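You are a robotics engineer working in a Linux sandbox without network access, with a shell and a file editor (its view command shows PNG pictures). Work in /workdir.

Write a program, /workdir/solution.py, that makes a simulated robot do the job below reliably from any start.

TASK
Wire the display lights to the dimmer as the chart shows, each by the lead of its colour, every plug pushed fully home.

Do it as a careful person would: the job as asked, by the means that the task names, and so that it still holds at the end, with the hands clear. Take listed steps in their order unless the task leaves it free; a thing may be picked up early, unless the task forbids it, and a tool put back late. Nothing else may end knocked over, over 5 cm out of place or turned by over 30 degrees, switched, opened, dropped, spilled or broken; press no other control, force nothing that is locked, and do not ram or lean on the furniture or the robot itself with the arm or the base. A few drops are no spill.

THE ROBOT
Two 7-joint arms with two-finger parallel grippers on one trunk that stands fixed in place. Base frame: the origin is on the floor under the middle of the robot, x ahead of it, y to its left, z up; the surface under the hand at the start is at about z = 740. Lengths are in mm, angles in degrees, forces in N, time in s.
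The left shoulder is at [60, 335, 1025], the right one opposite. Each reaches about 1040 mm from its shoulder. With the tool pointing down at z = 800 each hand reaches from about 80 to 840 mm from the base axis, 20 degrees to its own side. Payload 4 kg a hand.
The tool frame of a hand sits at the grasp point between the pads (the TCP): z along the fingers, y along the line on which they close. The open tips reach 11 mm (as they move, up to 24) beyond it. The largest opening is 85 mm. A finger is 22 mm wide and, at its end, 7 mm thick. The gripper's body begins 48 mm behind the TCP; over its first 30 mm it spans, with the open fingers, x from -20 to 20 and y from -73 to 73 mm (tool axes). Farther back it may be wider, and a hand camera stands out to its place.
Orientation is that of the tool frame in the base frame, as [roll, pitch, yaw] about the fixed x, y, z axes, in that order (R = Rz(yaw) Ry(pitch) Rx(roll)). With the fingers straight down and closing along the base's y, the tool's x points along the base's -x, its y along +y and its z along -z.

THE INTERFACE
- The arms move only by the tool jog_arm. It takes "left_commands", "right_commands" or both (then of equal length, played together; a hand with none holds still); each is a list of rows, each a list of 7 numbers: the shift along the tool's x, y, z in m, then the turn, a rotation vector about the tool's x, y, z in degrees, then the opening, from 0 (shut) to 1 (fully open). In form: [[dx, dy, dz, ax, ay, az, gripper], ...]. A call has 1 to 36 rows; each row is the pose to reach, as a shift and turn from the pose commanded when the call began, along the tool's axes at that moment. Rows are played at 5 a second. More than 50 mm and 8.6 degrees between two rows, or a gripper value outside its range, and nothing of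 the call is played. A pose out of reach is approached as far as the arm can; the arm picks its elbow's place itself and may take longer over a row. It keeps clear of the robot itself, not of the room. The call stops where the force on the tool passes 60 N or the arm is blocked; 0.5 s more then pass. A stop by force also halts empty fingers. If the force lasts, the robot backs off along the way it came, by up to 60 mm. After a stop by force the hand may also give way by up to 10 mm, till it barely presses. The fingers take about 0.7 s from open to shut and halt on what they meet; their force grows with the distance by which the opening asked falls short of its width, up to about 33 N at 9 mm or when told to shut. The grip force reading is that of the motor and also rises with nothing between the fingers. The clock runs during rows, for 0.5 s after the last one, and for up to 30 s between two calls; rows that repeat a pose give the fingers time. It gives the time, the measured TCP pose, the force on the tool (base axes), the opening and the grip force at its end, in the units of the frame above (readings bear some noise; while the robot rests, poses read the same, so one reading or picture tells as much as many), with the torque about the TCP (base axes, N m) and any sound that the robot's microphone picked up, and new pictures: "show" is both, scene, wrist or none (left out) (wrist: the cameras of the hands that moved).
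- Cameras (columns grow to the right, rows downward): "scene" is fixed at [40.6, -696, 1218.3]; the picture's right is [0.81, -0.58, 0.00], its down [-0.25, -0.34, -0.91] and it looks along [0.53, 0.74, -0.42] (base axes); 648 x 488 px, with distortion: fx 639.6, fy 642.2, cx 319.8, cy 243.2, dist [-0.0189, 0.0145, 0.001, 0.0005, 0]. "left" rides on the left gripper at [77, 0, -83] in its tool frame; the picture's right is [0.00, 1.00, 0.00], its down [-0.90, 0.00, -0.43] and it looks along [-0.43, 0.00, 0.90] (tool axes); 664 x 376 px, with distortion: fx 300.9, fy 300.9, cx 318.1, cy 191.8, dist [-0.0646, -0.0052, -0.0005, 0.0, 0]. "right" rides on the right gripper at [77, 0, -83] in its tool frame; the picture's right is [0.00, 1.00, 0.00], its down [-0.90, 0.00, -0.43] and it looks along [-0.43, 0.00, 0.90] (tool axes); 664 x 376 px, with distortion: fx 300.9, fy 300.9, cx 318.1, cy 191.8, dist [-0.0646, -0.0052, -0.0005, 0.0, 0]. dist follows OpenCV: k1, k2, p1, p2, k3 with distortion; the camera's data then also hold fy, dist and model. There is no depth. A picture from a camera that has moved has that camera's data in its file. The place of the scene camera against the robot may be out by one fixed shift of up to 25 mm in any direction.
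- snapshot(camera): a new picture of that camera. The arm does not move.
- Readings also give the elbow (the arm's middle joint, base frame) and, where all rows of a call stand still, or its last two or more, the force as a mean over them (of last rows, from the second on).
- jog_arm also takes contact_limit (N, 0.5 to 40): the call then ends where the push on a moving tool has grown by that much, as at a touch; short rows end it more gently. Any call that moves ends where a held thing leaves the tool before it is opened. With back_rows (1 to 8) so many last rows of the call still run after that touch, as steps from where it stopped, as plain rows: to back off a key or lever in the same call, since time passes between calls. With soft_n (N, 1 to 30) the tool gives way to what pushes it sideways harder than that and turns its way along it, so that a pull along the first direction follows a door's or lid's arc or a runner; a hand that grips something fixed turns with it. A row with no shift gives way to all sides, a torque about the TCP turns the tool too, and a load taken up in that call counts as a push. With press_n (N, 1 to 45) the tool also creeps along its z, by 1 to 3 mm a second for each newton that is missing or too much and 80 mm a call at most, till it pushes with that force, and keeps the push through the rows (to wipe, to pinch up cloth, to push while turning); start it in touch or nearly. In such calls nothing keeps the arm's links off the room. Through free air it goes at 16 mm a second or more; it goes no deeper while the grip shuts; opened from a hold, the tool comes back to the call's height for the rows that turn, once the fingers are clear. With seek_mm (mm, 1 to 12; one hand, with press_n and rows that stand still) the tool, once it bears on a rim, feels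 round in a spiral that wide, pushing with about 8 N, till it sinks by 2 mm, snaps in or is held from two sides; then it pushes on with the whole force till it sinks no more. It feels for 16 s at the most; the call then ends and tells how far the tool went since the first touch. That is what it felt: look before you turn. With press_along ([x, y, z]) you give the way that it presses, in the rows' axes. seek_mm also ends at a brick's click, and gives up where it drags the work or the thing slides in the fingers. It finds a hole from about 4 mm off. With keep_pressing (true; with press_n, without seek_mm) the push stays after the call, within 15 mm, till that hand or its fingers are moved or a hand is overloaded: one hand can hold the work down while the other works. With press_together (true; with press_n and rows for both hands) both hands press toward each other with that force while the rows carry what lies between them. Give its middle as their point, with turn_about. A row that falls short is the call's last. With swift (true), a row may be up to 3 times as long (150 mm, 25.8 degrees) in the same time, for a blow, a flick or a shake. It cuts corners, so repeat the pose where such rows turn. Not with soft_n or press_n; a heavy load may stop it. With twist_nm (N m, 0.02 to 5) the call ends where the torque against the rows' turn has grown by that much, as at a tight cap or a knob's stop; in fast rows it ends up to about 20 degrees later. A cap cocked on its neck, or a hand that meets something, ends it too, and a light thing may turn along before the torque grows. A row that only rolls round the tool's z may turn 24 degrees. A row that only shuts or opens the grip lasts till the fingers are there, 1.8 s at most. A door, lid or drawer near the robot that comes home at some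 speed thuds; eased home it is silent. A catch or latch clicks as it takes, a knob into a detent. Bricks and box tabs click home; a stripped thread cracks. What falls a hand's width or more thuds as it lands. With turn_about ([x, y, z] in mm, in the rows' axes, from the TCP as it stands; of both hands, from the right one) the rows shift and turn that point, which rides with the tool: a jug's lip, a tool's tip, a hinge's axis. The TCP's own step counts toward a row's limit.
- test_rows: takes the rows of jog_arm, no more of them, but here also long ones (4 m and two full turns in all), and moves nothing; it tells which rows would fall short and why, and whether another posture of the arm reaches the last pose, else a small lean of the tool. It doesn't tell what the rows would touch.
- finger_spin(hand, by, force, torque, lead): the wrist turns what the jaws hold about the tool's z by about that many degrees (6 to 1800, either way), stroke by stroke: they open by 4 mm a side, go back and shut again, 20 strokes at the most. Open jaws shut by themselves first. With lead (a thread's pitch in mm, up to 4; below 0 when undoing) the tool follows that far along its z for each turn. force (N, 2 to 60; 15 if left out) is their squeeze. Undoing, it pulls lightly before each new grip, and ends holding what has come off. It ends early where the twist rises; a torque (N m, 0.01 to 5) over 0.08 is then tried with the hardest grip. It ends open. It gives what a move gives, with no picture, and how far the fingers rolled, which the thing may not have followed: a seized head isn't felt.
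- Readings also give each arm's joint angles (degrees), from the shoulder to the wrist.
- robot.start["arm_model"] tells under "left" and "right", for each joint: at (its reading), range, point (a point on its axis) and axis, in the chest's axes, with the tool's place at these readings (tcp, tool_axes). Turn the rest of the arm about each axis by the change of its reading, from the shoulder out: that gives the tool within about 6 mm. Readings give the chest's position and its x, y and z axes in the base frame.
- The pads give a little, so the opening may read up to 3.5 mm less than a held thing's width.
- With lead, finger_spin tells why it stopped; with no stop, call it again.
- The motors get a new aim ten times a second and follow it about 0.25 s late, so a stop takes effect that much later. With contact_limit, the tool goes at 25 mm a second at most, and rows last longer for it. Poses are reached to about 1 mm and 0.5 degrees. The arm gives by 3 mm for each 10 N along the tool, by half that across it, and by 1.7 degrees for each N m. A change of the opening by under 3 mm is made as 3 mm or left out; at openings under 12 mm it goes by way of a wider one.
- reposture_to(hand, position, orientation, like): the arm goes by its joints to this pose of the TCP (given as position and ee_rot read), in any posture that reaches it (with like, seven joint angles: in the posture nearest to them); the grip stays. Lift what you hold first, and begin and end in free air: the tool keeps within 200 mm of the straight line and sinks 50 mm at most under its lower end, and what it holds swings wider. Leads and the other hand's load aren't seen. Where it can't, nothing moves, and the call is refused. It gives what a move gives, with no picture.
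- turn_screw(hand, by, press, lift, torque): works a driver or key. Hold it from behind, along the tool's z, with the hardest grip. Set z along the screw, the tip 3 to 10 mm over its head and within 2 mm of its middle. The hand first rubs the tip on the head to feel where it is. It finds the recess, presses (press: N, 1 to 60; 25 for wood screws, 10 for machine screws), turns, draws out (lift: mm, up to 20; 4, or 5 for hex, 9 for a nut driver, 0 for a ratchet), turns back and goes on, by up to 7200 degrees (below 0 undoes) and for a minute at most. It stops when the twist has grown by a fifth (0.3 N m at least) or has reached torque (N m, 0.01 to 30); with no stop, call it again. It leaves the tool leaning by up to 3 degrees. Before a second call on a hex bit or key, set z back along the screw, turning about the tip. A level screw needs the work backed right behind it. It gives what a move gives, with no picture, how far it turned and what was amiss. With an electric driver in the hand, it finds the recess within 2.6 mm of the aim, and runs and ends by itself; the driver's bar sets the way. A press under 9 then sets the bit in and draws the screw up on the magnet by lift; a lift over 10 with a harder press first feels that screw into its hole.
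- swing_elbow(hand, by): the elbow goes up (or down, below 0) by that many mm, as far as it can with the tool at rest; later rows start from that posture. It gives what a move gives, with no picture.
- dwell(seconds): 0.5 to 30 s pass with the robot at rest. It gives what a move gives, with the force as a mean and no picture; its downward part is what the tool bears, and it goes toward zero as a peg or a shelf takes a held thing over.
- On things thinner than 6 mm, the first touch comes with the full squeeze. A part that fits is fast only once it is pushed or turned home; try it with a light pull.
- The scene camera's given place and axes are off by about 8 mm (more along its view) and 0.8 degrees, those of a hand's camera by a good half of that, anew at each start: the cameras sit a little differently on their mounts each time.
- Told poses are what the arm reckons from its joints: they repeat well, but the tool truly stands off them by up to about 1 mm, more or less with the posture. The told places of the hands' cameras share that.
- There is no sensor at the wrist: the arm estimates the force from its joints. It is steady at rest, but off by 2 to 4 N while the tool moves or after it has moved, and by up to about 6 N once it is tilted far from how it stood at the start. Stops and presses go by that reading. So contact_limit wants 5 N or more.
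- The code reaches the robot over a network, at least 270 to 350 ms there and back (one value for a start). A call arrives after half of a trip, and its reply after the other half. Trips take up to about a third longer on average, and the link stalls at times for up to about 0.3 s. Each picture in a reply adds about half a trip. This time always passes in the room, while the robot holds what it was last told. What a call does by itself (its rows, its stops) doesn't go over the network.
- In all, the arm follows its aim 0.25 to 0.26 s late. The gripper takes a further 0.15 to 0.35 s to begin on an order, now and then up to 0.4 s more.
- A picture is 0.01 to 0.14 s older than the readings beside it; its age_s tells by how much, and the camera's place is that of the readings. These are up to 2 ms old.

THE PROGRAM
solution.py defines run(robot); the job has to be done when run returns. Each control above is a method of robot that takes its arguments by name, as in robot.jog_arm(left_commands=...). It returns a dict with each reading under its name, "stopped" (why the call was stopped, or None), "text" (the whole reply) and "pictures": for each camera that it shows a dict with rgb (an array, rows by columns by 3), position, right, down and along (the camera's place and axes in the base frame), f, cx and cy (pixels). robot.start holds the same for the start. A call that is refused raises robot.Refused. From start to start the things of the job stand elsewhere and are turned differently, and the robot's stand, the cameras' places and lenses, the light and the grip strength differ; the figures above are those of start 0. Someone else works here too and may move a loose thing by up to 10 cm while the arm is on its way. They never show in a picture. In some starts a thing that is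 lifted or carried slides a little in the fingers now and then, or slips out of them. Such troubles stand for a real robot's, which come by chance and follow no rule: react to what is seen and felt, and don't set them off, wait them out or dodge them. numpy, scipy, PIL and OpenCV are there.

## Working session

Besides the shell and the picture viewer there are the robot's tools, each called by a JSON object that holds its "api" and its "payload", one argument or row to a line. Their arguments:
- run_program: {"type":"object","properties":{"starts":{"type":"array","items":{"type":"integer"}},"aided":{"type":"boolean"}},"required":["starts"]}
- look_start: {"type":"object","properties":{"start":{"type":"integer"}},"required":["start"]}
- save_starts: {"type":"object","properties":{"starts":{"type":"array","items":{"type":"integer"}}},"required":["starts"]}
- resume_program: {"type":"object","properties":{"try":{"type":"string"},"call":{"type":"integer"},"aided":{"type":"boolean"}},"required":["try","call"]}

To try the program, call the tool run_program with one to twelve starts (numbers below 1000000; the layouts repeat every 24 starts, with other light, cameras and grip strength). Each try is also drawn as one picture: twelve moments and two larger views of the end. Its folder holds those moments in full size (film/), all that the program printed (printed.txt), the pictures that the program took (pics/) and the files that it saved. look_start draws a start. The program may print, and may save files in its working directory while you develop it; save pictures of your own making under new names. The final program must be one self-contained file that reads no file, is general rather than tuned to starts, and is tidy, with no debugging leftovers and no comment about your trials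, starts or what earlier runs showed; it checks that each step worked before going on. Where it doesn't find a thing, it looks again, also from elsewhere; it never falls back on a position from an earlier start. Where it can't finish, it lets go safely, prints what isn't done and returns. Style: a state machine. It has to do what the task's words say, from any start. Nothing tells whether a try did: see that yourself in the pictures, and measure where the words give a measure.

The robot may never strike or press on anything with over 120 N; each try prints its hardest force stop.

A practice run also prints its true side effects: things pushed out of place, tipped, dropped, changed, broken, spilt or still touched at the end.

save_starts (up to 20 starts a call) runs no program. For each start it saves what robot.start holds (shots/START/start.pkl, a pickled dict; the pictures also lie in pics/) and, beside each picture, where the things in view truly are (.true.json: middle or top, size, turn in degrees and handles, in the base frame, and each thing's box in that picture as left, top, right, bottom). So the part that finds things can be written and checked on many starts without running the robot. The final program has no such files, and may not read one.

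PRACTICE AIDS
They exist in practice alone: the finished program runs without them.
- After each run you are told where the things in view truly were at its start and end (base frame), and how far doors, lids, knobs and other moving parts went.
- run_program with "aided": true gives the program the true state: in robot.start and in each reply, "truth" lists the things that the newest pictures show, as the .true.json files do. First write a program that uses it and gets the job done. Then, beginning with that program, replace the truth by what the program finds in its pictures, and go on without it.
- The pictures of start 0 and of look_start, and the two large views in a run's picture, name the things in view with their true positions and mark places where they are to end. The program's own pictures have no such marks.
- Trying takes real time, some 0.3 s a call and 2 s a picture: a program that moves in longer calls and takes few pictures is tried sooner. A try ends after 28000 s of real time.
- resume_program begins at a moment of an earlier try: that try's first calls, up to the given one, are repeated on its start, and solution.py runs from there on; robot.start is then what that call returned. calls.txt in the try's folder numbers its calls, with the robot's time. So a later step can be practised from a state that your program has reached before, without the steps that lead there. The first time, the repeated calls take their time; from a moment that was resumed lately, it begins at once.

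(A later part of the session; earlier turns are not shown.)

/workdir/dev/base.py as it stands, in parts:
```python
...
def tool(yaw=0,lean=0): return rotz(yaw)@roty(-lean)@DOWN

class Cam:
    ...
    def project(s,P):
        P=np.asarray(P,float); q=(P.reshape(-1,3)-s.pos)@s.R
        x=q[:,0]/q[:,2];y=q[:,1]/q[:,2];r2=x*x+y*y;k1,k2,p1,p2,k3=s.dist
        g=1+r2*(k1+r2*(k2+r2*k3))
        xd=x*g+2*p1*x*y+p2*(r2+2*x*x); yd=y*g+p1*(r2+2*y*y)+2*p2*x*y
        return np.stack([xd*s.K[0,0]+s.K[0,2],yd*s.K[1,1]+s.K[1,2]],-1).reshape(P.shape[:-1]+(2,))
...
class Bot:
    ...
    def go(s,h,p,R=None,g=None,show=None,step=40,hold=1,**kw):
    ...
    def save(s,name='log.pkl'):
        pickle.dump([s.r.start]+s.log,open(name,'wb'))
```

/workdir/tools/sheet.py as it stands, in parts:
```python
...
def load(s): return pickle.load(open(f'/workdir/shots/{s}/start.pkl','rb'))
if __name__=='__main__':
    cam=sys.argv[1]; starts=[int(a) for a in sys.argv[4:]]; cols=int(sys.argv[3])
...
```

{"api": "run_program", "payload": {
  "starts": [0],
  "aided": true
}}

```text
start 0: the program ran to its end; ended at 34 s after 14 calls; force stops 0; side effects: none; picture: runs/004_start0/film.png
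truly, at the start (base frame, mm): red lead middle [337.0, 130.0, 743.0]; red plug middle [349.0, -14.0, 746.0], turned -165.0 degrees; red plug middle [399.0, 0.0, 746.0], turned -165.0 degrees; blue lead middle [486.0, -126.0, 743.0]; blue plug middle [441.0, 6.0, 746.0], turned 18.0 degrees; blue plug middle [491.0, 21.0, 746.0], turned 18.0 degrees; yellow lead middle [456.0, 229.0, 743.0]; yellow plug middle [441.0, 85.0, 746.0], turned -176.0 degrees; yellow plug middle [493.0, 89.0, 746.0], turned -176.0 degrees; black lead middle [342.0, -224.0, 743.0]; black plug middle [305.0, -84.0, 746.0], turned 4.0 degrees; black plug middle [357.0, -80.0, 746.0], turned 4.0 degrees; wiring chart middle [826.0, 101.0, 873.0], turned -82.0 degrees
truly, at the end (base frame, mm): red lead middle [337.0, 130.0, 743.0]; red plug middle [349.0, -14.0, 746.0], turned -165.0 degrees; red plug middle [399.0, 0.0, 746.0], turned -165.0 degrees; blue lead middle [486.0, -126.0, 743.0]; blue plug middle [441.0, 6.0, 746.0], turned 18.0 degrees; blue plug middle [491.0, 21.0, 746.0], turned 18.0 degrees; yellow lead middle [456.0, 229.0, 743.0]; yellow plug middle [441.0, 85.0, 746.0], turned -176.0 degrees; yellow plug middle [493.0, 89.0, 746.0], turned -176.0 degrees; black lead middle [342.0, -224.0, 743.0]; black plug middle [305.0, -84.0, 746.0], turned 4.0 degrees; black plug middle [357.0, -80.0, 746.0], turned 4.0 degrees; wiring chart middle [826.0, 101.0, 873.0], turned -82.0 degrees
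, -0.7] w 85.3 0.0 stop None
2 right t 5.3 aim [430  10 900] at [429.6, 10.4, 899.5] [-179.9, 0.1, -172.0] F [-0.8, -2.0, 0.7] w 85.3 0.0 stop None
3 right t 7.1 aim [450  50 800] at [450.1, 49.9, 799.8] [-179.9, 0.1, -172.0] F [-0.7, -1.0, 1.1] w 85.3 0.0 stop None
4 right t 8.6 aim [465  50 775] at [465.4, 49.3, 775.4] [179.7, -0.2, -172.0] F [-0.4, -0.4, 2.1] w 85.3 0.1 stop None
5 right t 12.6 aim [440  10 775] at [443.4, 17.0, 775.4] [179.9, -0.2, -88.4] F [-0.5, -0.7, 1.0] w 85.3 0.0 stop None
time: 12.6
left_position: [400.1, 420.3, 1050.3]
left_ee_rot: [180.0, 0.1, -180.0]
left_force: [0.1, -0.9, -1.0]
left_moment: [0.2, -0.04, 0.06]
left_gripper_width: 85.3
left_finger_force: 0.0
left_joint angles: [-70.0, 18.1, -71.4, 97.2, 17.6, 77.3, 175.5]
left_elbow: [94.2, 450.8, 1427.1]
right_position: [443.4, 17.0, 775.4]
right_ee_rot: [179.9, -0.2, -88.4]
right_force: [-0.5, -0.7, 1.0]
right_moment: [0.14, -0.01, 0.0]
right_gripper_width: 85.3
right_finger_force: 0.0
right_joint angles: [7.0, 88.7, -96.9, 89.2, 88.6, 97.1, 175.2]
right_elbow: [479.2, -291.2, 1041.1]
right hand out of reach, approached as far as the arm can: row 13 (row 13: joint 7 at its end (1 is at the shoulder); short by 1.0 mm and 3.0 degrees)
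right joints allow a turn about the tool's z of: [350.0, 0.0]
chest position: [-0.0, -0.1, 1024.8]
chest axes: [[1.0, 0.0, 0.0], [0.0, 1.0, 0.0], [0.0, 0.0, 1.0]]
6 right t 14.2 aim [441  85 775] at [441.0, 85.2, 774.8] [-179.9, 0.1, -89.9] F [-1.5, -1.8, 0.2] w 85.3 0.1 stop None
7 right t 17.9 aim [350 -20 790] at [351.0, -20.9, 790.5] [179.9, 0.0, -172.0] F [-0.3, -1.3, 0.6] w 85.3 0.1 stop None
8 right t 20.7 aim [ 520 -280  810] at [519.4, -280.2, 810.1] [180.0, 24.9, 179.8] F [-1.7, -0.9, 0.0] w 85.3 0.1 stop None
9 right t 22.9 aim [ 520 -150  810] at [519.2, -148.7, 810.0] [-179.9, 24.9, -179.6] F [-1.9, -1.5, -0.1] w 85.3 0.1 stop None
10 right t 24.9 aim [520 -20 810] at [520.2, -20.1, 809.6] [-179.8, 25.5, 179.7] F [-1.8, -1.6, 0.1] w 85.3 0.1 stop None
11 right t 26.5 aim [520  50 810] at [519.6, 49.8, 809.7] [179.9, 25.0, -179.9] F [-1.5, -1.1, -0.9] w 85.3 0.1 stop None
12 right t 28.7 aim [520 170 810] at [520.2, 169.5, 811.0] [179.9, 24.9, -179.9] F [-1.7, -0.7, -1.4] w 85.3 0.1 stop None
13 right t 30.9 aim [520 290 810] at [520.1, 290.0, 809.9] [-180.0, 24.9, -179.9] F [-2.4, -1.3, -0.4] w 85.3 0.0 stop None
14 right t 33.9 aim [480   0 900] at [480.0, -0.4, 899.8] [179.9, 34.9, 179.9] F [-1.0, -0.1, -1.5] w 85.3 0.0 stop None
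```

```bash
cd /workdir; ls -R runs/004_start0 | head -70; head -c 1500 runs/004_start0/printed.txt; cat runs/004_start0/calls.txt | cut -c1-200 | head -5
cat > tools/tile.py <<'EOF'
import sys, numpy as np, cv2
def tile(ims,cols,labels=None):
    H=max(i.shape[0] for i in ims);W=max(i.shape[1] for i in ims)
    rows=(len(ims)+cols-1)//cols
    out=np.zeros((rows*H,cols*W,3),np.uint8)
    for k,i in enumerate(ims):
        i=i.copy()
        if i.ndim==2: i=cv2.cvtColor(i,cv2.COLOR_GRAY2BGR)
        if labels: cv2.putText(i,str(labels[k]),(3,16),0,0.55,(0,0,255),2)
        out[k//cols*H:k//cols*H+i.shape[0],k%cols*W:k%cols*W+i.shape[1]]=i
    return out
if __name__=='__main__':
    fs=sys.argv[3:]
    cv2.imwrite(sys.argv[1],tile([cv2.imread(f) for f in fs],int(sys.argv[2]),[f.split('/')[-1][:-4] for f in fs]))
EOF
python3 tools/tile.py view/a.png 2 $(ls runs/004_start0/pics/*right.png | sed -n 2,7p); python3 tools/tile.py view/b.png 2 $(ls runs/004_start0/pics/*right.png | sed -n 8,14p)
```

```text
runs/004_start0:
calls.txt
film
film.png
log.pkl
pics
printed.txt
solution.py

runs/004_start0/film:
00_0s.png
01_5s.png
02_5s.png
03_13s.png
04_18s.png
05_18s.png
06_23s.png
07_23s.png
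08_29s.png
09_34s.png
10_34s.png
11_34s.png

runs/004_start0/pics:
000_left.json
000_left.png
000_right.json
000_right.png
000_scene.json
000_scene.png
002_right.json
002_right.png
004_right.json
004_right.png
005_right.json
005_right.png
006_right.json
006_right.png
008_right.json
008_right.png
009_right.json
009_right.png
011_right.json
011_right.png
012_right.json
012_right.png
014_right.json
014_right.png
015_right.json
015_right.png
016_right.json
016_right.png
018_right.json
018_right.png
019_right.json
019_right.png
019_scene.json
019_scene.png
/workdir/runs/004_start0 ['.link', 'solution.py', 'printed.txt', 'pics'] True
[{'name': 'red lead', 'centre': [337.0, 130.0, 743.0], 'corners': [[344.0, 6.0, 746.0], [394.0, 20.0, 746.0], [328.0, 236.0, 742.0], [293.0, 224.0, 742.0]], 'top_z': 746.0}, {'name': 'red plug', 'centre': [349.0, -14.0, 746.0], 'size': [12.0, 12.0, 46.0], 'yaw': -165.0, 'tilt': 90, 'foot_top_z': [740.0, 752.0]}, {'name': 'red plug', 'centre': [399.0, 0.0, 746.0], 'size': [12.0, 12.0, 46.0], 'yaw': -165.0, 'tilt': 90, 'foot_top_z': [740.0, 752.0]}, {'name': 'blue lead', 'centre': [486.0, -126.0, 743.0], 'corners': [[471.0, -229.0, 742.0], [512.0, -222.0, 742.0], [497.0, 1.0, 746.0], [448.0, -14.0, 746.0]], 'top_z': 746.0}, {'name': 'blue plug', 'centre': [441.0, 6.0, 746.0], 'size': [16.0, 12.0, 46.0], 'yaw': 18.0, 'tilt': 90, 'foot_top_z': [740.0, 752.0]}, {'name': 'blue plug', 'centre': [491.0, 21.0, 746.0], 'size': [16.0, 12.0, 46.0], 'yaw': 18.0, 'tilt': 90, 'foot_top_z': [740.0, 752.0]}, {'name': 'yellow lead', 'centre': [456.0, 229.0, 743.0], 'corners': [[439.0, 106.0, 746.0], [491.0, 110.0, 746.0], [470.0, 331.0, 742.0], [429.0, 331.0, 742.0]], 'top_z': 746.0}, {'name': 'yellow plug', 'centre': [441.0, 85.0, 746.0], 'size': [16.0, 12.0, 46.0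], 'yaw': -176.0, 'tilt': 90, 'foot_top_z': [740.0, 752.0]}, {'name': 'yellow plug', 'centre': [493.0, 89.0, 746.0], 'size': [16.0, 12.0, 46.0], 'yaw': -176.0, 'tilt': 90, 'foot_top_z': [740.0, 752.0]}, {'name': 'black lead', 'centre': [342.0, -224.0, 743.01 2.5 s jog_arm
2 5.3 s jog_arm
3 7.1 s jog_arm
4 8.6 s jog_arm
5 12.6 s jog_arm
```

View /workdir/view/a.png

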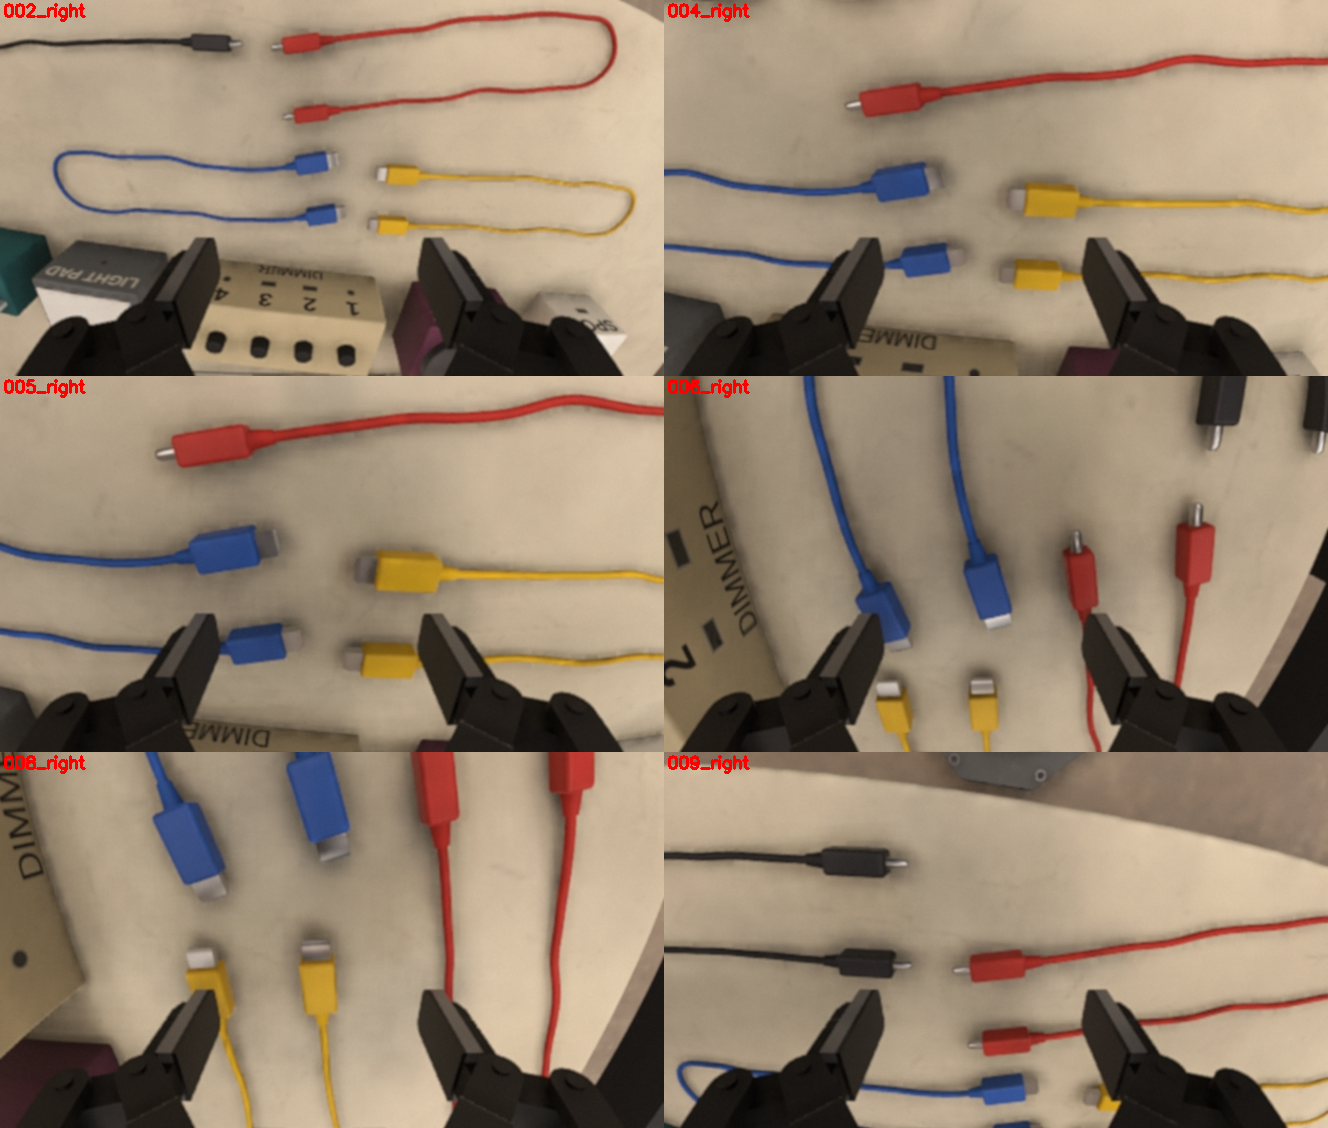

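View /workdir/view/b.png

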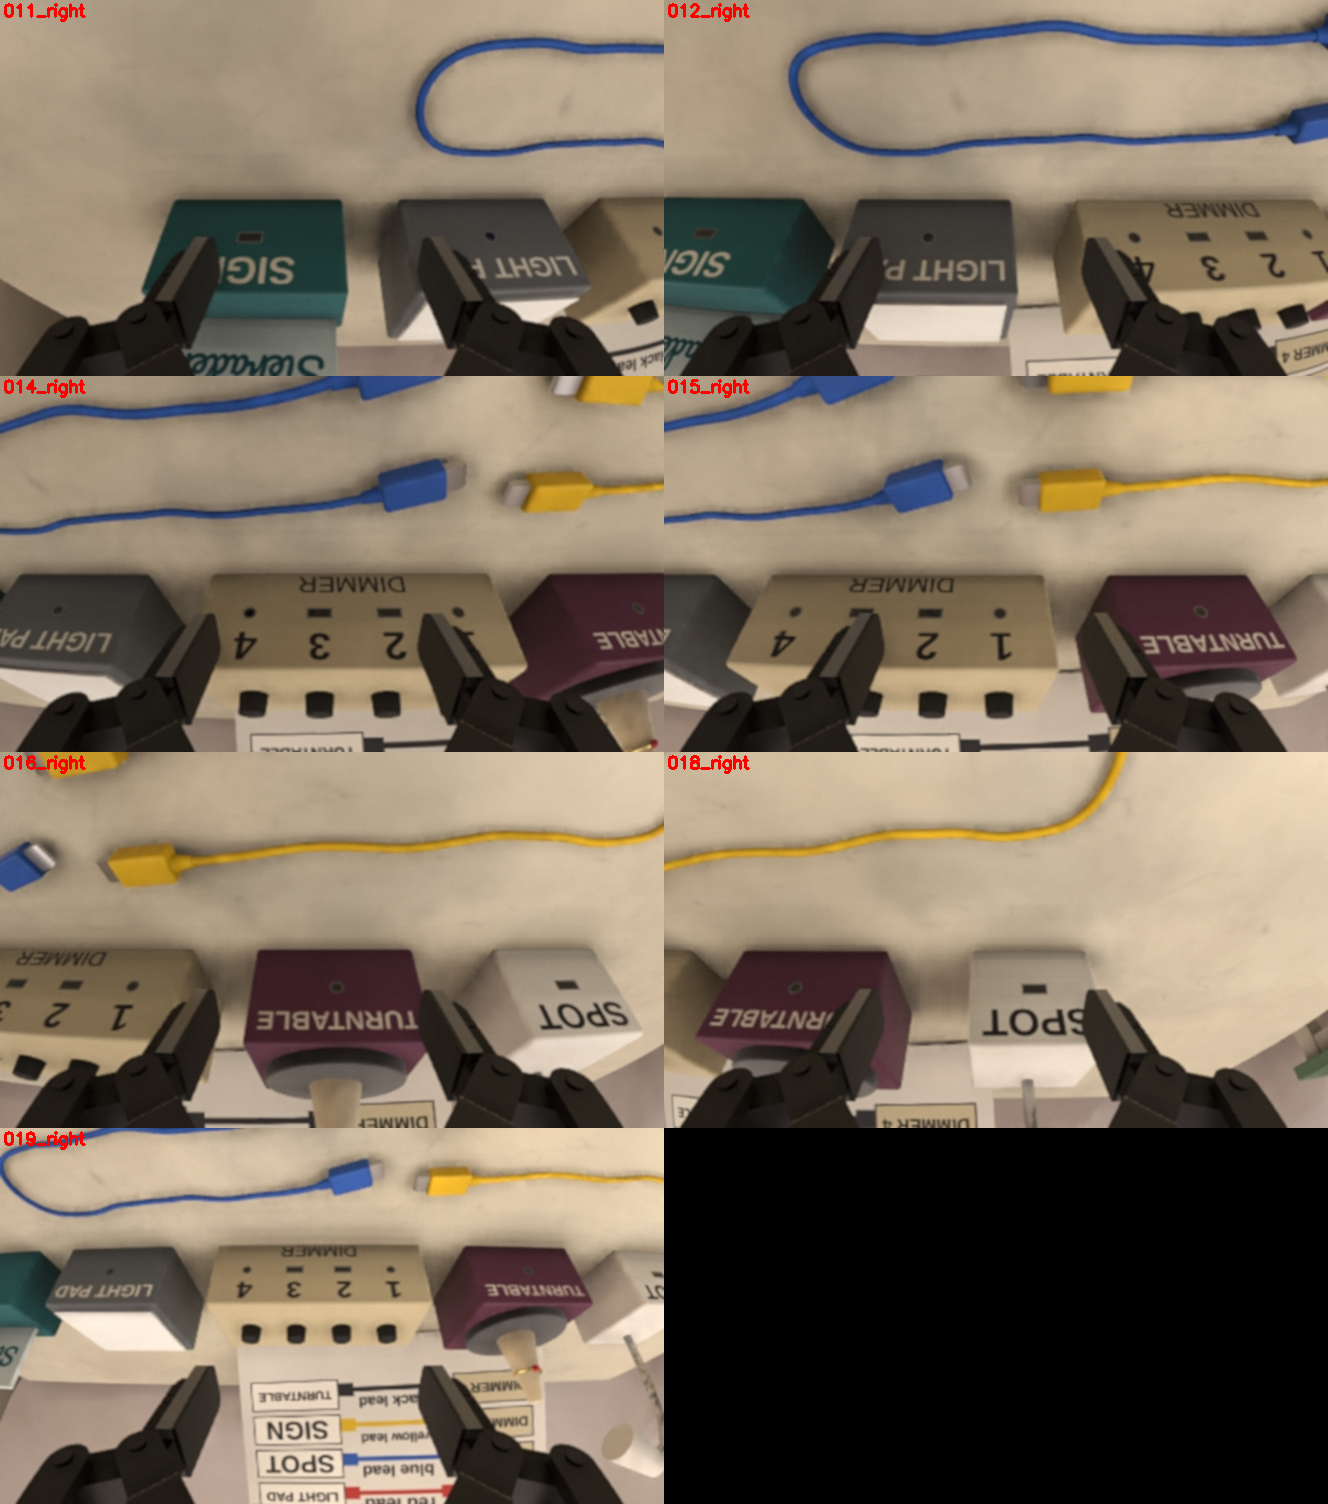

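```bash
cd /workdir; python3 - <<'EOF'
import sys; sys.path.insert(0,'dev')
from base import *
np.set_printoptions(suppress=True,precision=2,linewidth=200)
for s in range(0,24,2):
    d=pickle.load(open(f'shots/{s}/start.pkl','rb'))
    out=[]
    for h in ['left','right']:
        p=d['pictures'][h]; c=Cam(p); R=Rot.from_euler('xyz',d[h+'_ee_rot'],degrees=True).as_matrix()
        out.append(f"{R.T@(c.pos-d[h+'_position'])} {Rot.from_matrix(R.T@c.R).as_euler('xyz',degrees=True)} {p['f']} {p['cx']} {p['cy']} {p['dist'][:2]}")
    print(s,*out)
EOF
cat > tools/rect.py <<'EOF'
import sys; sys.path.insert(0,'/workdir/dev'); sys.path.insert(0,'/workdir/tools')
from base import *
from tile import tile
def rect(c,o,u,v,nu,nv,interp=cv2.INTER_CUBIC):
    U,V=np.meshgrid(np.arange(nu),np.arange(nv))
    P=np.asarray(o)+U[...,None]*np.asarray(u)+V[...,None]*np.asarray(v)
    m=c.project(P).astype(np.float32)
    return cv2.remap(c.rgb,m[...,0],m[...,1],interp)
EOF
python3 - <<'EOF'
import sys; sys.path.insert(0,'tools')
from rect import *
L=pickle.load(open('runs/004_start0/log.pkl','rb'))
ims=[]
for k in range(8,15):
    c=Cam(L[k]['pictures']['right'])
    ims.append(rect(c,[560,400,815],[0,-.5,0],[0,0,-.5],1600,160)[...,::-1])
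cv2.imwrite('view/a.png',tile(ims,1))
EOF
```

```text
0 [ 77.46  -0.55 -83.13] [-25.43   0.06  90.04] 300.9 318.1 191.8 [-0.06 -0.01] [ 77.66   0.2  -82.24] [-25.42   0.08  90.05] 300.9 318.1 191.8 [-0.06 -0.01]
2 [ 77.3   0.4 -83. ] [-25.49  -0.    90.07] 300.9 318.1 191.8 [-0.06 -0.01] [ 77.3   0.3 -82.4] [-25.48   0.02  90.12] 300.9 318.1 191.8 [-0.06 -0.01]
4 [ 77.     0.27 -83.7 ] [-25.45   0.11  89.94] 300.9 318.1 191.8 [-0.06 -0.01] [ 76.46   0.41 -82.23] [-25.52   0.07  89.96] 300.9 318.1 191.8 [-0.06 -0.01]
6 [ 76.75  -0.4  -83.47] [-25.5    0.01  90.03] 300.9 318.1 191.8 [-0.06 -0.01] [ 77.5  -0.1 -82. ] [-25.47  -0.07  90.06] 300.9 318.1 191.8 [-0.06 -0.01]
8 [ 76.35   0.07 -83.27] [-25.51  -0.01  90.14] 300.9 318.1 191.8 [-0.06 -0.01] [ 75.54  -0.27 -80.07] [-25.48   0.03  90.12] 300.9 318.1 191.8 [-0.06 -0.01]
10 [ 77.     0.27 -83.5 ] [-25.44  -0.01  89.87] 300.9 318.1 191.8 [-0.06 -0.01] [ 76.56  -0.   -82.63] [-25.33  -0.04  89.92] 300.9 318.1 191.8 [-0.06 -0.01]
12 [ 77.2    0.37 -83.4 ] [-25.5   -0.06  89.95] 300.9 318.1 191.8 [-0.06 -0.01] [ 76.66   0.57 -82.23] [-25.51  -0.08  89.98] 300.9 318.1 191.8 [-0.06 -0.01]
14 [ 77.1  -0.2 -83.6] [-25.48   0.03  89.98] 300.9 318.1 191.8 [-0.06 -0.01] [ 77.5   0.1 -82.5] [-25.44  -0.01  90.02] 300.9 318.1 191.8 [-0.06 -0.01]
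16 [ 76.8   -0.33 -83.4 ] [-25.5   -0.03  89.92] 300.9 318.1 191.8 [-0.06 -0.01] [ 77.06  -0.4  -82.33] [-25.44  -0.03  89.98] 300.9 318.1 191.8 [-0.06 -0.01]
18 [ 77.    0.4 -83.4] [-25.5    0.03  89.96] 300.9 318.1 191.8 [-0.06 -0.01] [ 76.26   0.67 -82.33] [-25.47   0.05  89.97] 300.9 318.1 191.8 [-0.06 -0.01]
20 [ 76.6    0.77 -83.5 ] [-25.53   0.01  89.98] 300.9 318.1 191.8 [-0.06 -0.01] [ 76.1   0.4 -82.2] [-25.56   0.05  90.08] 300.9 318.1 191.8 [-0.06 -0.01]
22 [ 76.95  -0.33 -83.33] [-25.5    0.04  89.95] 300.9 318.1 191.8 [-0.06 -0.01] [ 77.26   0.14 -82.33] [-25.54   0.02  90.03] 300.9 318.1 191.8 [-0.06 -0.01]
```

View /workdir/view/a.png

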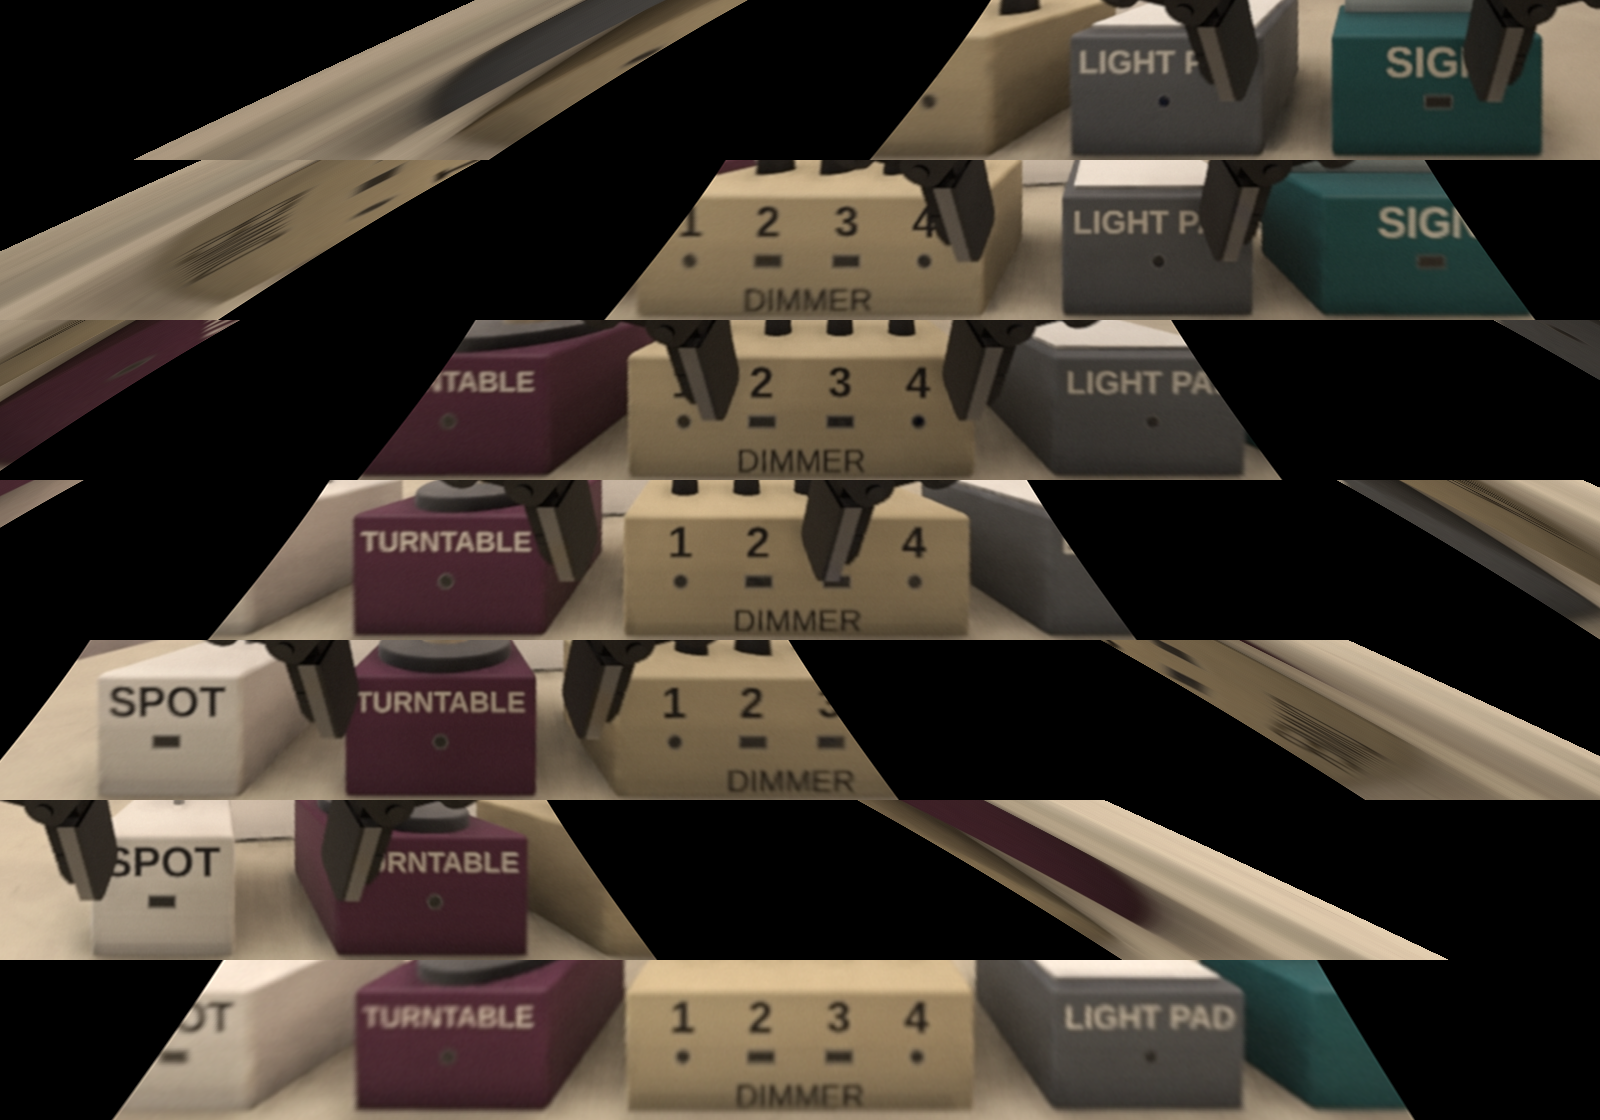

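```bash
cd /workdir; cat > dev/ex2.py <<'EOF'

def J(b,h): print('   J',b.last[h+'_joint angles'],'elbow',b.last[h+'_elbow'])
def run(robot):
    b=Bot(robot)
    for h,sg in (('left',1),('right',-1)):
        b.go(h,[400,sg*300,1050],tool(-sg*0)); J(b,h)
        q=list(b.last[h+'_joint angles']); q[4]-=180; q[5]*=-1; q[6]-=180
        try:
            b.last=robot.reposture_to(hand=h,position=b.last[h+'_position'],orientation=b.last[h+'_ee_rot'],like=q); b.log.append(b.last)
            print(b.last['text'])
        except robot.Refused as e: print('refused',e)
    h='right'
    b.go('left',[350,450,1050],tool(0)); J(b,'left')
    for p,yaw,lean in [([450,-100,850],0,0),([450,-100,850],120,0),([450,-100,850],0,0),([450,-100,850],-120,0),([520,-320,850],0,15),([520,50,850],0,15),([500,0,850],0,15)]:
        b.go(h,p,tool(yaw,lean)); J(b,h)
    b.go(h,[530,-20,830],tool(0,40),show='both'); J(b,h)
    b.go(h,[545,-320,850],tool(0,40),show='both'); J(b,h)
    print(robot.test_rows(right_commands=[[-0.3,0.3,0,0,0,0,1]]))
    b.save()
EOF
cat dev/base.py dev/ex2.py > solution.py
```

```text
(no output)
```

{"api": "run_program", "payload": {
  "starts": [0]
}}

```text
start 0: the program ran to its end; ended at 64 s after 15 calls; force stops 0; side effects: none; picture: runs/005_start0/film.png
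truly, at the start (base frame, mm): red lead middle [337.0, 130.0, 743.0]; red plug middle [349.0, -14.0, 746.0], turned -165.0 degrees; red plug middle [399.0, 0.0, 746.0], turned -165.0 degrees; blue lead middle [486.0, -126.0, 743.0]; blue plug middle [441.0, 6.0, 746.0], turned 18.0 degrees; blue plug middle [491.0, 21.0, 746.0], turned 18.0 degrees; yellow lead middle [456.0, 229.0, 743.0]; yellow plug middle [441.0, 85.0, 746.0], turned -176.0 degrees; yellow plug middle [493.0, 89.0, 746.0], turned -176.0 degrees; black lead middle [342.0, -224.0, 743.0]; black plug middle [305.0, -84.0, 746.0], turned 4.0 degrees; black plug middle [357.0, -80.0, 746.0], turned 4.0 degrees; wiring chart middle [826.0, 101.0, 873.0], turned -82.0 degrees
truly, at the end (base frame, mm): red lead middle [337.0, 130.0, 743.0]; red plug middle [349.0, -14.0, 746.0], turned -165.0 degrees; red plug middle [399.0, 0.0, 746.0], turned -165.0 degrees; blue lead middle [486.0, -126.0, 743.0]; blue plug middle [441.0, 6.0, 746.0], turned 18.0 degrees; blue plug middle [491.0, 21.0, 746.0], turned 18.0 degrees; yellow lead middle [456.0, 229.0, 743.0]; yellow plug middle [441.0, 85.0, 746.0], turned -176.0 degrees; yellow plug middle [493.0, 89.0, 746.0], turned -176.0 degrees; black lead middle [342.0, -224.0, 743.0]; black plug middle [305.0, -84.0, 746.0], turned 4.0 degrees; black plug middle [357.0, -80.0, 746.0], turned 4.0 degrees
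, 179.9]
right_force: [-0.6, -1.2, 0.0]
right_moment: [0.24, -0.02, 0.09]
right_gripper_width: 85.3
right_finger_force: 0.1
right_joint angles: [-54.0, 18.2, -76.1, 98.9, -161.9, -77.3, -25.6]
right_elbow: [125.1, -436.9, 1426.1]
chest position: [-0.0, -0.1, 1024.8]
chest axes: [[1.0, 0.0, 0.0], [0.0, 1.0, 0.0], [0.0, 0.0, 1.0]]
5 left t 31.6 aim [ 350  450 1050] at [349.3, 450.2, 1049.6] [-179.8, 0.2, -180.0] F [0.0, -1.4, -0.5] w 85.3 0.0 stop None
   J [-78.2, 5.3, -59.3, 103.1, -175.4, -74.1, 17.8] elbow [59.0, 365.1, 1443.8]
6 right t 34.3 aim [ 450 -100  850] at [450.0, -99.7, 851.0] [-180.0, 0.0, 179.9] F [-0.4, -1.3, 0.3] w 85.3 0.0 stop None
   J [-0.8, 43.6, -50.7, 100.3, -139.9, -56.0, -66.0] elbow [347.0, -341.8, 1333.1]
7 right t 38.9 aim [ 450 -100  850] at [450.5, -100.4, 850.2] [-179.7, 0.3, -60.0] F [-0.5, -1.0, 0.0] w 85.3 0.1 stop None
   J [-9.9, 58.7, -75.7, 100.3, -119.8, -72.1, 38.4] elbow [409.0, -401.1, 1249.1]
8 right t 43.6 aim [ 450 -100  850] at [450.1, -100.0, 849.9] [-179.6, -0.1, -179.8] F [-0.8, -1.4, 0.3] w 85.3 0.2 stop None
   J [-0.6, 44.0, -50.9, 100.0, -139.4, -56.6, -66.2] elbow [349.0, -340.9, 1331.2]
9 right t 48.2 aim [ 450 -100  850] at [449.7, -99.7, 849.8] [-179.8, -0.1, 59.8] F [-0.1, -1.5, 0.6] w 85.3 0.1 stop None
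   J [17.8, 34.4, -18.7, 101.0, -165.9, -46.9, -163.4] elbow [287.0, -263.1, 1373.0]
10 right t 52.9 aim [ 520 -320  850] at [520.3, -319.8, 850.8] [179.9, 15.3, -180.0] F [-1.4, -0.5, -0.1] w 85.3 0.0 stop None
   J [-30.0, 35.0, -44.8, 115.2, -127.9, -32.8, -49.3] elbow [262.0, -455.1, 1371.9]
11 right t 56.0 aim [520  50 850] at [519.5, 50.1, 849.1] [-179.8, 14.9, 180.0] F [-1.4, 0.2, 0.3] w 85.3 0.1 stop None
   J [23.8, 49.3, -39.3, 82.7, -129.3, -56.3, -79.4] elbow [352.0, -208.1, 1302.0]
12 right t 57.6 aim [500   0 850] at [500.4, 0.1, 849.7] [180.0, 15.1, 179.9] F [-0.6, -0.6, 0.2] w 85.3 0.1 stop None
   J [18.7, 44.1, -39.4, 94.0, -128.3, -50.4, -81.7] elbow [336.9, -243.9, 1330.0]
13 right t 59.8 aim [530 -20 830] at [530.2, -20.0, 830.0] [179.6, 39.8, -180.0] F [-1.7, -0.5, -0.8] w 85.3 0.0 stop None
   J [36.5, 41.4, -17.1, 113.0, -83.0, -38.9, -134.0] elbow [286.1, -169.8, 1341.8]
14 right t 62.8 aim [ 545 -320  850] at [544.8, -320.4, 851.2] [-179.7, 40.3, -179.7] F [-2.7, -1.5, 0.0] w 85.3 0.0 stop None
   J [-14.3, 31.5, -21.3, 135.6, -23.6, -28.6, -154.7] elbow [270.0, -390.1, 1384.9]
{'stopped': None, 'text': 'every row is in reach', 'every row is in reach': '', 'pictures': {}}
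```

```bash
cd /workdir; grep -v -e '_force' -e '_moment' -e chest -e _width -e _elbow -e _ee_rot runs/005_start0/printed.txt | head -22; python3 tools/tile.py view/a.png 2 $(ls runs/005_start0/pics/*right.png runs/005_start0/pics/*scene.png | grep -v 000_)
```

```text
1 left t 1.7 aim [ 400  300 1050] at [399.2, 300.8, 1049.9] [-179.9, 0.2, -180.0] F [1.0, -1.0, -1.0] w 85.3 0.0 stop None
   J [-19.1, 6.4, -26.5, 99.9, 2.9, 74.3, 172.0] elbow [99.0, 349.9, 1443.2]
time: 12.7
left_position: [399.1, 300.8, 1050.0]
left_joint angles: [-30.6, 7.8, -40.0, 99.4, -175.0, -74.6, -10.4]
right_position: [410.6, -207.1, 1089.3]
right_joint angles: [-32.7, 20.9, -72.9, 88.1, 20.0, 85.7, 139.3]
3 right t 14.4 aim [ 400 -300 1050] at [400.0, -300.4, 1049.6] [179.9, 0.1, 180.0] F [-0.8, -1.7, 0.6] w 85.3 0.1 stop None
   J [-55.0, 19.2, -78.1, 98.9, 19.2, 77.6, 153.3] elbow [127.0, -445.1, 1424.1]
time: 29.5
left_position: [399.2, 301.0, 1050.0]
left_joint angles: [-30.6, 7.7, -40.0, 99.5, -175.0, -74.5, -10.4]
right_position: [400.0, -300.3, 1049.3]
right_joint angles: [-54.0, 18.2, -76.1, 98.9, -161.9, -77.3, -25.6]
5 left t 31.6 aim [ 350  450 1050] at [349.3, 450.2, 1049.6] [-179.8, 0.2, -180.0] F [0.0, -1.4, -0.5] w 85.3 0.0 stop None
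   J [-78.2, 5.3, -59.3, 103.1, -175.4, -74.1, 17.8] elbow [59.0, 365.1, 1443.8]
6 right t 34.3 aim [ 450 -100  850] at [450.0, -99.7, 851.0] [-180.0, 0.0, 179.9] F [-0.4, -1.3, 0.3] w 85.3 0.0 stop None
   J [-0.8, 43.6, -50.7, 100.3, -139.9, -56.0, -66.0] elbow [347.0, -341.8, 1333.1]
7 right t 38.9 aim [ 450 -100  850] at [450.5, -100.4, 850.2] [-179.7, 0.3, -60.0] F [-0.5, -1.0, 0.0] w 85.3 0.1 stop None
   J [-9.9, 58.7, -75.7, 100.3, -119.8, -72.1, 38.4] elbow [409.0, -401.1, 1249.1]
8 right t 43.6 aim [ 450 -100  850] at [450.1, -100.0, 849.9] [-179.6, -0.1, -179.8] F [-0.8, -1.4, 0.3] w 85.3 0.2 stop None
   J [-0.6, 44.0, -50.9, 100.0, -139.4, -56.6, -66.2] elbow [349.0, -340.9, 1331.2]
```

View /workdir/view/a.png

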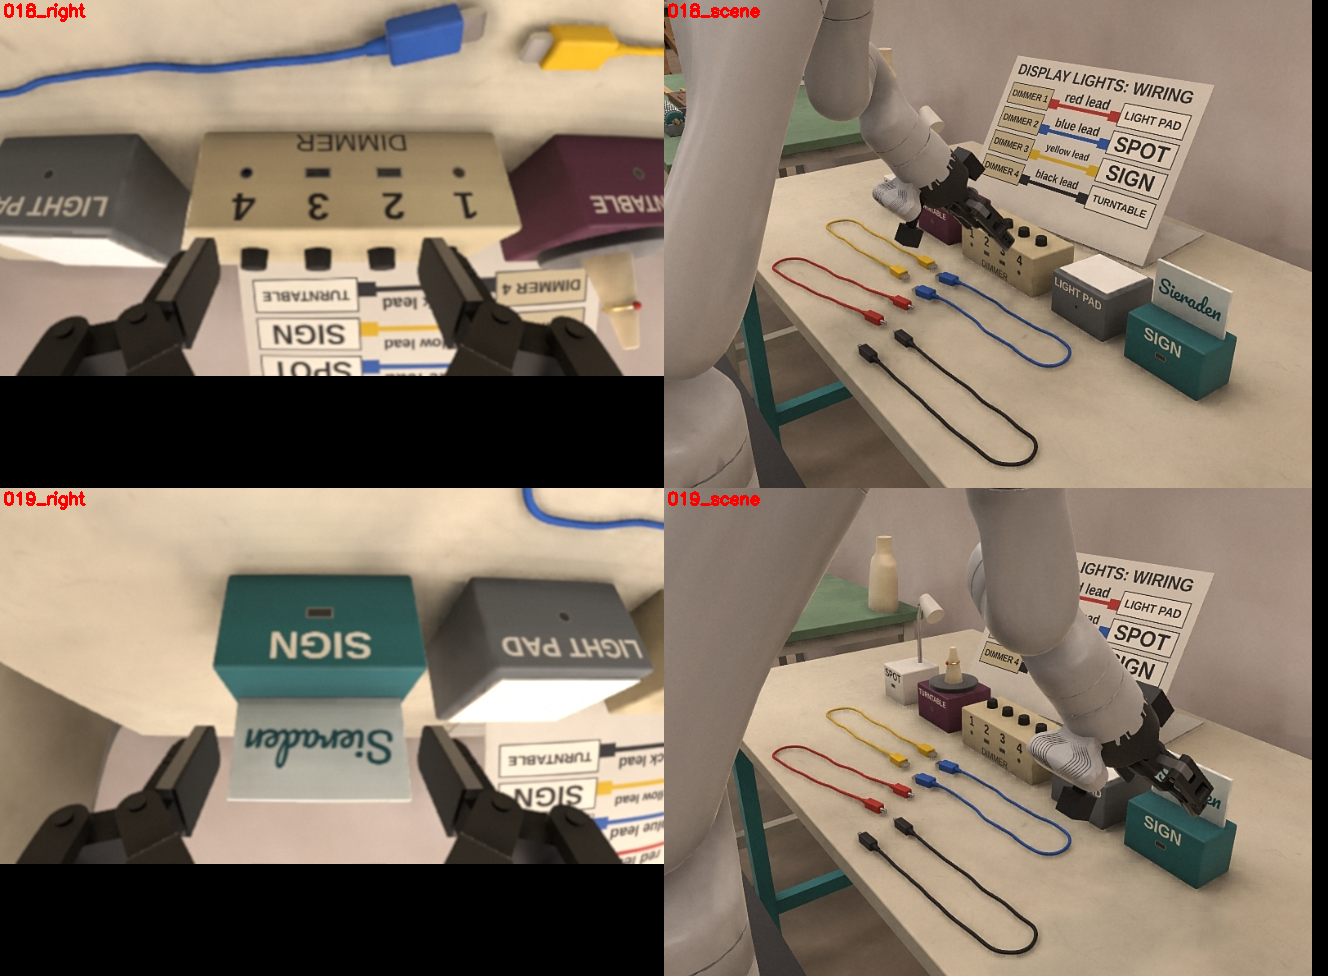

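```bash
cd /workdir; python3 - <<'EOF'
import sys; sys.path.insert(0,'tools')
from rect import *
L=pickle.load(open('runs/004_start0/log.pkl','rb'));M=pickle.load(open('runs/005_start0/log.pkl','rb'))
ims=[]
for rep,y in [(L[13],319),(L[12],180),(L[11],60),(L[10],19),(L[10],-20),(L[10],-59),(L[9],-179),(L[8],-319),(M[13],60),(M[13],19),(M[13],-20),(M[13],-59),(M[14],-179),(M[14],-319)]:
    c=Cam(rep['pictures']['right'])
    ims.append(cv2.convertScaleAbs(rect(c,[560,y+15,764+12],[0,-.15,0],[0,0,-.15],200,160)[...,::-1],alpha=1.5))
cv2.imwrite('view/a.png',tile(ims,7))
EOF
```

```text
(no output)
```

View /workdir/view/a.png

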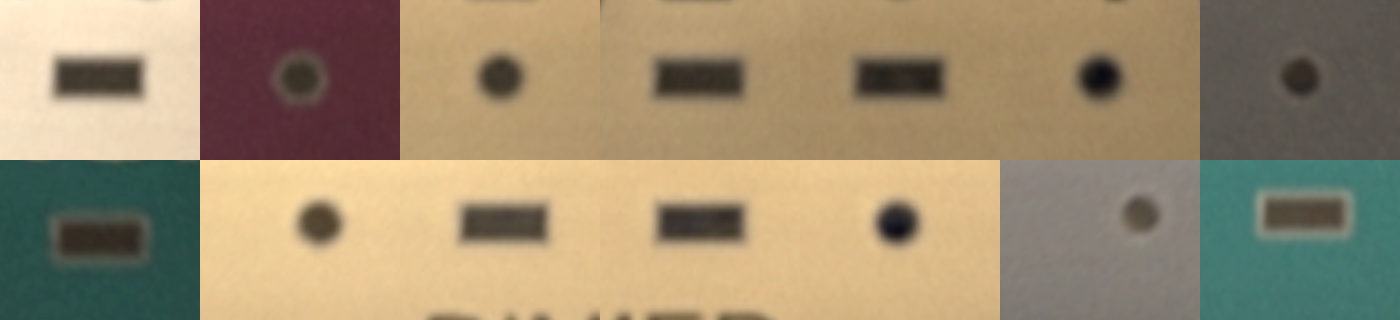

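```bash
cd /workdir; cat > tools/cal0.py <<'EOF'
import sys; sys.path.insert(0,'/workdir/tools')
from rect import *
from scipy.optimize import least_squares
np.set_printoptions(suppress=True,precision=2,linewidth=200)
def sdf(kind,Y,Z):
    if kind=='round': return np.hypot(Y,Z)-3.1
    return np.maximum(np.abs(Y)-6.5,np.abs(Z)-2.8)
def find_socket(c,P,kind,r=9,res=0.25):
    n=int((r+10)/res); im=rect(c,[P[0],P[1]+n*res,P[2]+n*res],[0,-res,0],[0,0,-res],2*n+1,2*n+1).astype(np.float32).mean(2)
    im=np.log(im+10)
    m=int(10/res); Y,Z=np.meshgrid(np.arange(-m,m+1)*res,np.arange(-m,m+1)*res); d=sdf(kind,Y,Z)
    k=d*np.exp(-d*d/2/0.6**2); k[k>0]/=k[k>0].sum(); k[k<0]/=-k[k<0].sum()
    s=cv2.matchTemplate(im,k.astype(np.float32),cv2.TM_CCORR)
    j,i=np.unravel_index(s.argmax(),s.shape)
    if min(i,j)==0 or max(i,j)==s.shape[0]-1: return None,0
    di=0.5*(s[j,i-1]-s[j,i+1])/(s[j,i-1]-2*s[j,i]+s[j,i+1]); dj=0.5*(s[j-1,i]-s[j+1,i])/(s[j-1,i]-2*s[j,i]+s[j+1,i])
    Q=np.array([P[0],P[1]-(i+di+m-n)*res,P[2]-(j+dj+m-n)*res])
    return c.project(Q),s[j,i]
if __name__=='__main__':
    L=pickle.load(open('runs/004_start0/log.pkl','rb'));M=pickle.load(open('runs/005_start0/log.pkl','rb'))
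    reps=[r for r in L[1:]+M[1:] if 'right' in r.get('pictures',{})]
    S=[(319,'flat'),(178,'round'),(59,'round'),(19,'flat'),(-20,'flat'),(-59,'round'),(-179,'round'),(-319,'flat')]
    obs=[];cams=[]
    for r in reps:
        c=Cam(r['pictures']['right']); R=Rot.from_euler('xyz',r['right_ee_rot'],degrees=True).as_matrix()
        print(R.T@(c.pos-r['right_position']),Rot.from_matrix(R.T@c.R).as_euler('xyz',degrees=True))
        cams.append(c)
        for k,(y,kind) in enumerate(S):
            P=np.array([557,y,765.]); uv=c.project(P); q=(P-c.pos)@c.R
            if not(20<uv[0]<644 and 15<uv[1]<230 or (230<uv[0]<405 and 15<uv[1]<300)) or q[2]<0 or abs(q[0]/q[2])>1.2 or np.linalg.norm(q)>260: continue
            u,sc=find_socket(c,P,kind)
            if sc>0.08: obs.append((len(cams)-1,k,u,sc))
    def res(x):
        out=[]
        for ci,k,u,sc in obs:
            c=cams[ci]; p,R=c.pos,c.R; c.pos=p+R@x[:3]; c.R=R@Rot.from_rotvec(x[3:6],degrees=True).as_matrix()
            out.append(c.project(x[6+3*k:9+3*k])-u); c.pos,c.R=p,R
        return np.r_[np.ravel(out),x[:3]/30,x[3:6]/3]
    x0=np.r_[np.zeros(6),np.ravel([[557,y,765] for y,_ in S])]
    s=least_squares(res,x0,loss='soft_l1',f_scale=0.5)
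    print(s.x[:6]);print(s.x[6:].reshape(-1,3))
    r=res(s.x)[:-6].reshape(-1,2); print(np.median(np.abs(r),0)); print([(o[0],o[1],*q.round(1).tolist()) for o,q in zip(obs,r) if np.abs(q).max()>0.6],len(obs))
EOF
python3 tools/cal0.py
```

```text
[ 77.33   0.44 -81.94] [-25.47   0.04  90.07]
[ 77.2    0.63 -82.54] [-25.42   0.02  90.07]
[ 77.69   0.1  -82.43] [-25.45   0.04  90.05]
[ 77.     0.69 -82.23] [-25.53   0.03  90.07]
[ 76.56   0.59 -82.13] [-25.58   0.06  89.95]
[ 77.26   0.1  -82.4 ] [-25.46   0.07  89.97]
[ 77.97  -0.07 -82.83] [-25.5    0.04  89.99]
[ 77.51   0.19 -82.4 ] [-25.48  -0.03  90.08]
[ 77.94   0.16 -82.6 ] [-25.42  -0.03  89.98]
[ 77.46   0.23 -82.57] [-25.48   0.02  90.03]
[ 77.74   0.23 -82.61] [-25.43  -0.    90.06]
[ 77.7   -0.02 -82.7 ] [-25.44   0.07  90.04]
[ 77.95   0.45 -82.79] [-25.45  -0.02  90.04]
[ 77.75  -0.02 -82.74] [-25.46  -0.04  90.03]
[ 77.69   0.46 -82.94] [-25.48   0.03  90.06]
[ 1.93  2.48 -8.59 -0.21 -0.14  0.04]
[[ 470.98  303.92  822.9 ]
 [ 543.13  180.66  779.67]
 [ 559.54   61.69  769.82]
 [ 559.11   21.53  769.99]
 [ 559.47  -18.46  769.73]
 [ 558.86  -58.46  770.14]
 [ 558.49 -178.22  770.33]
 [ 558.96 -318.6   769.99]]
[0.03 0.06]
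[] 19
```

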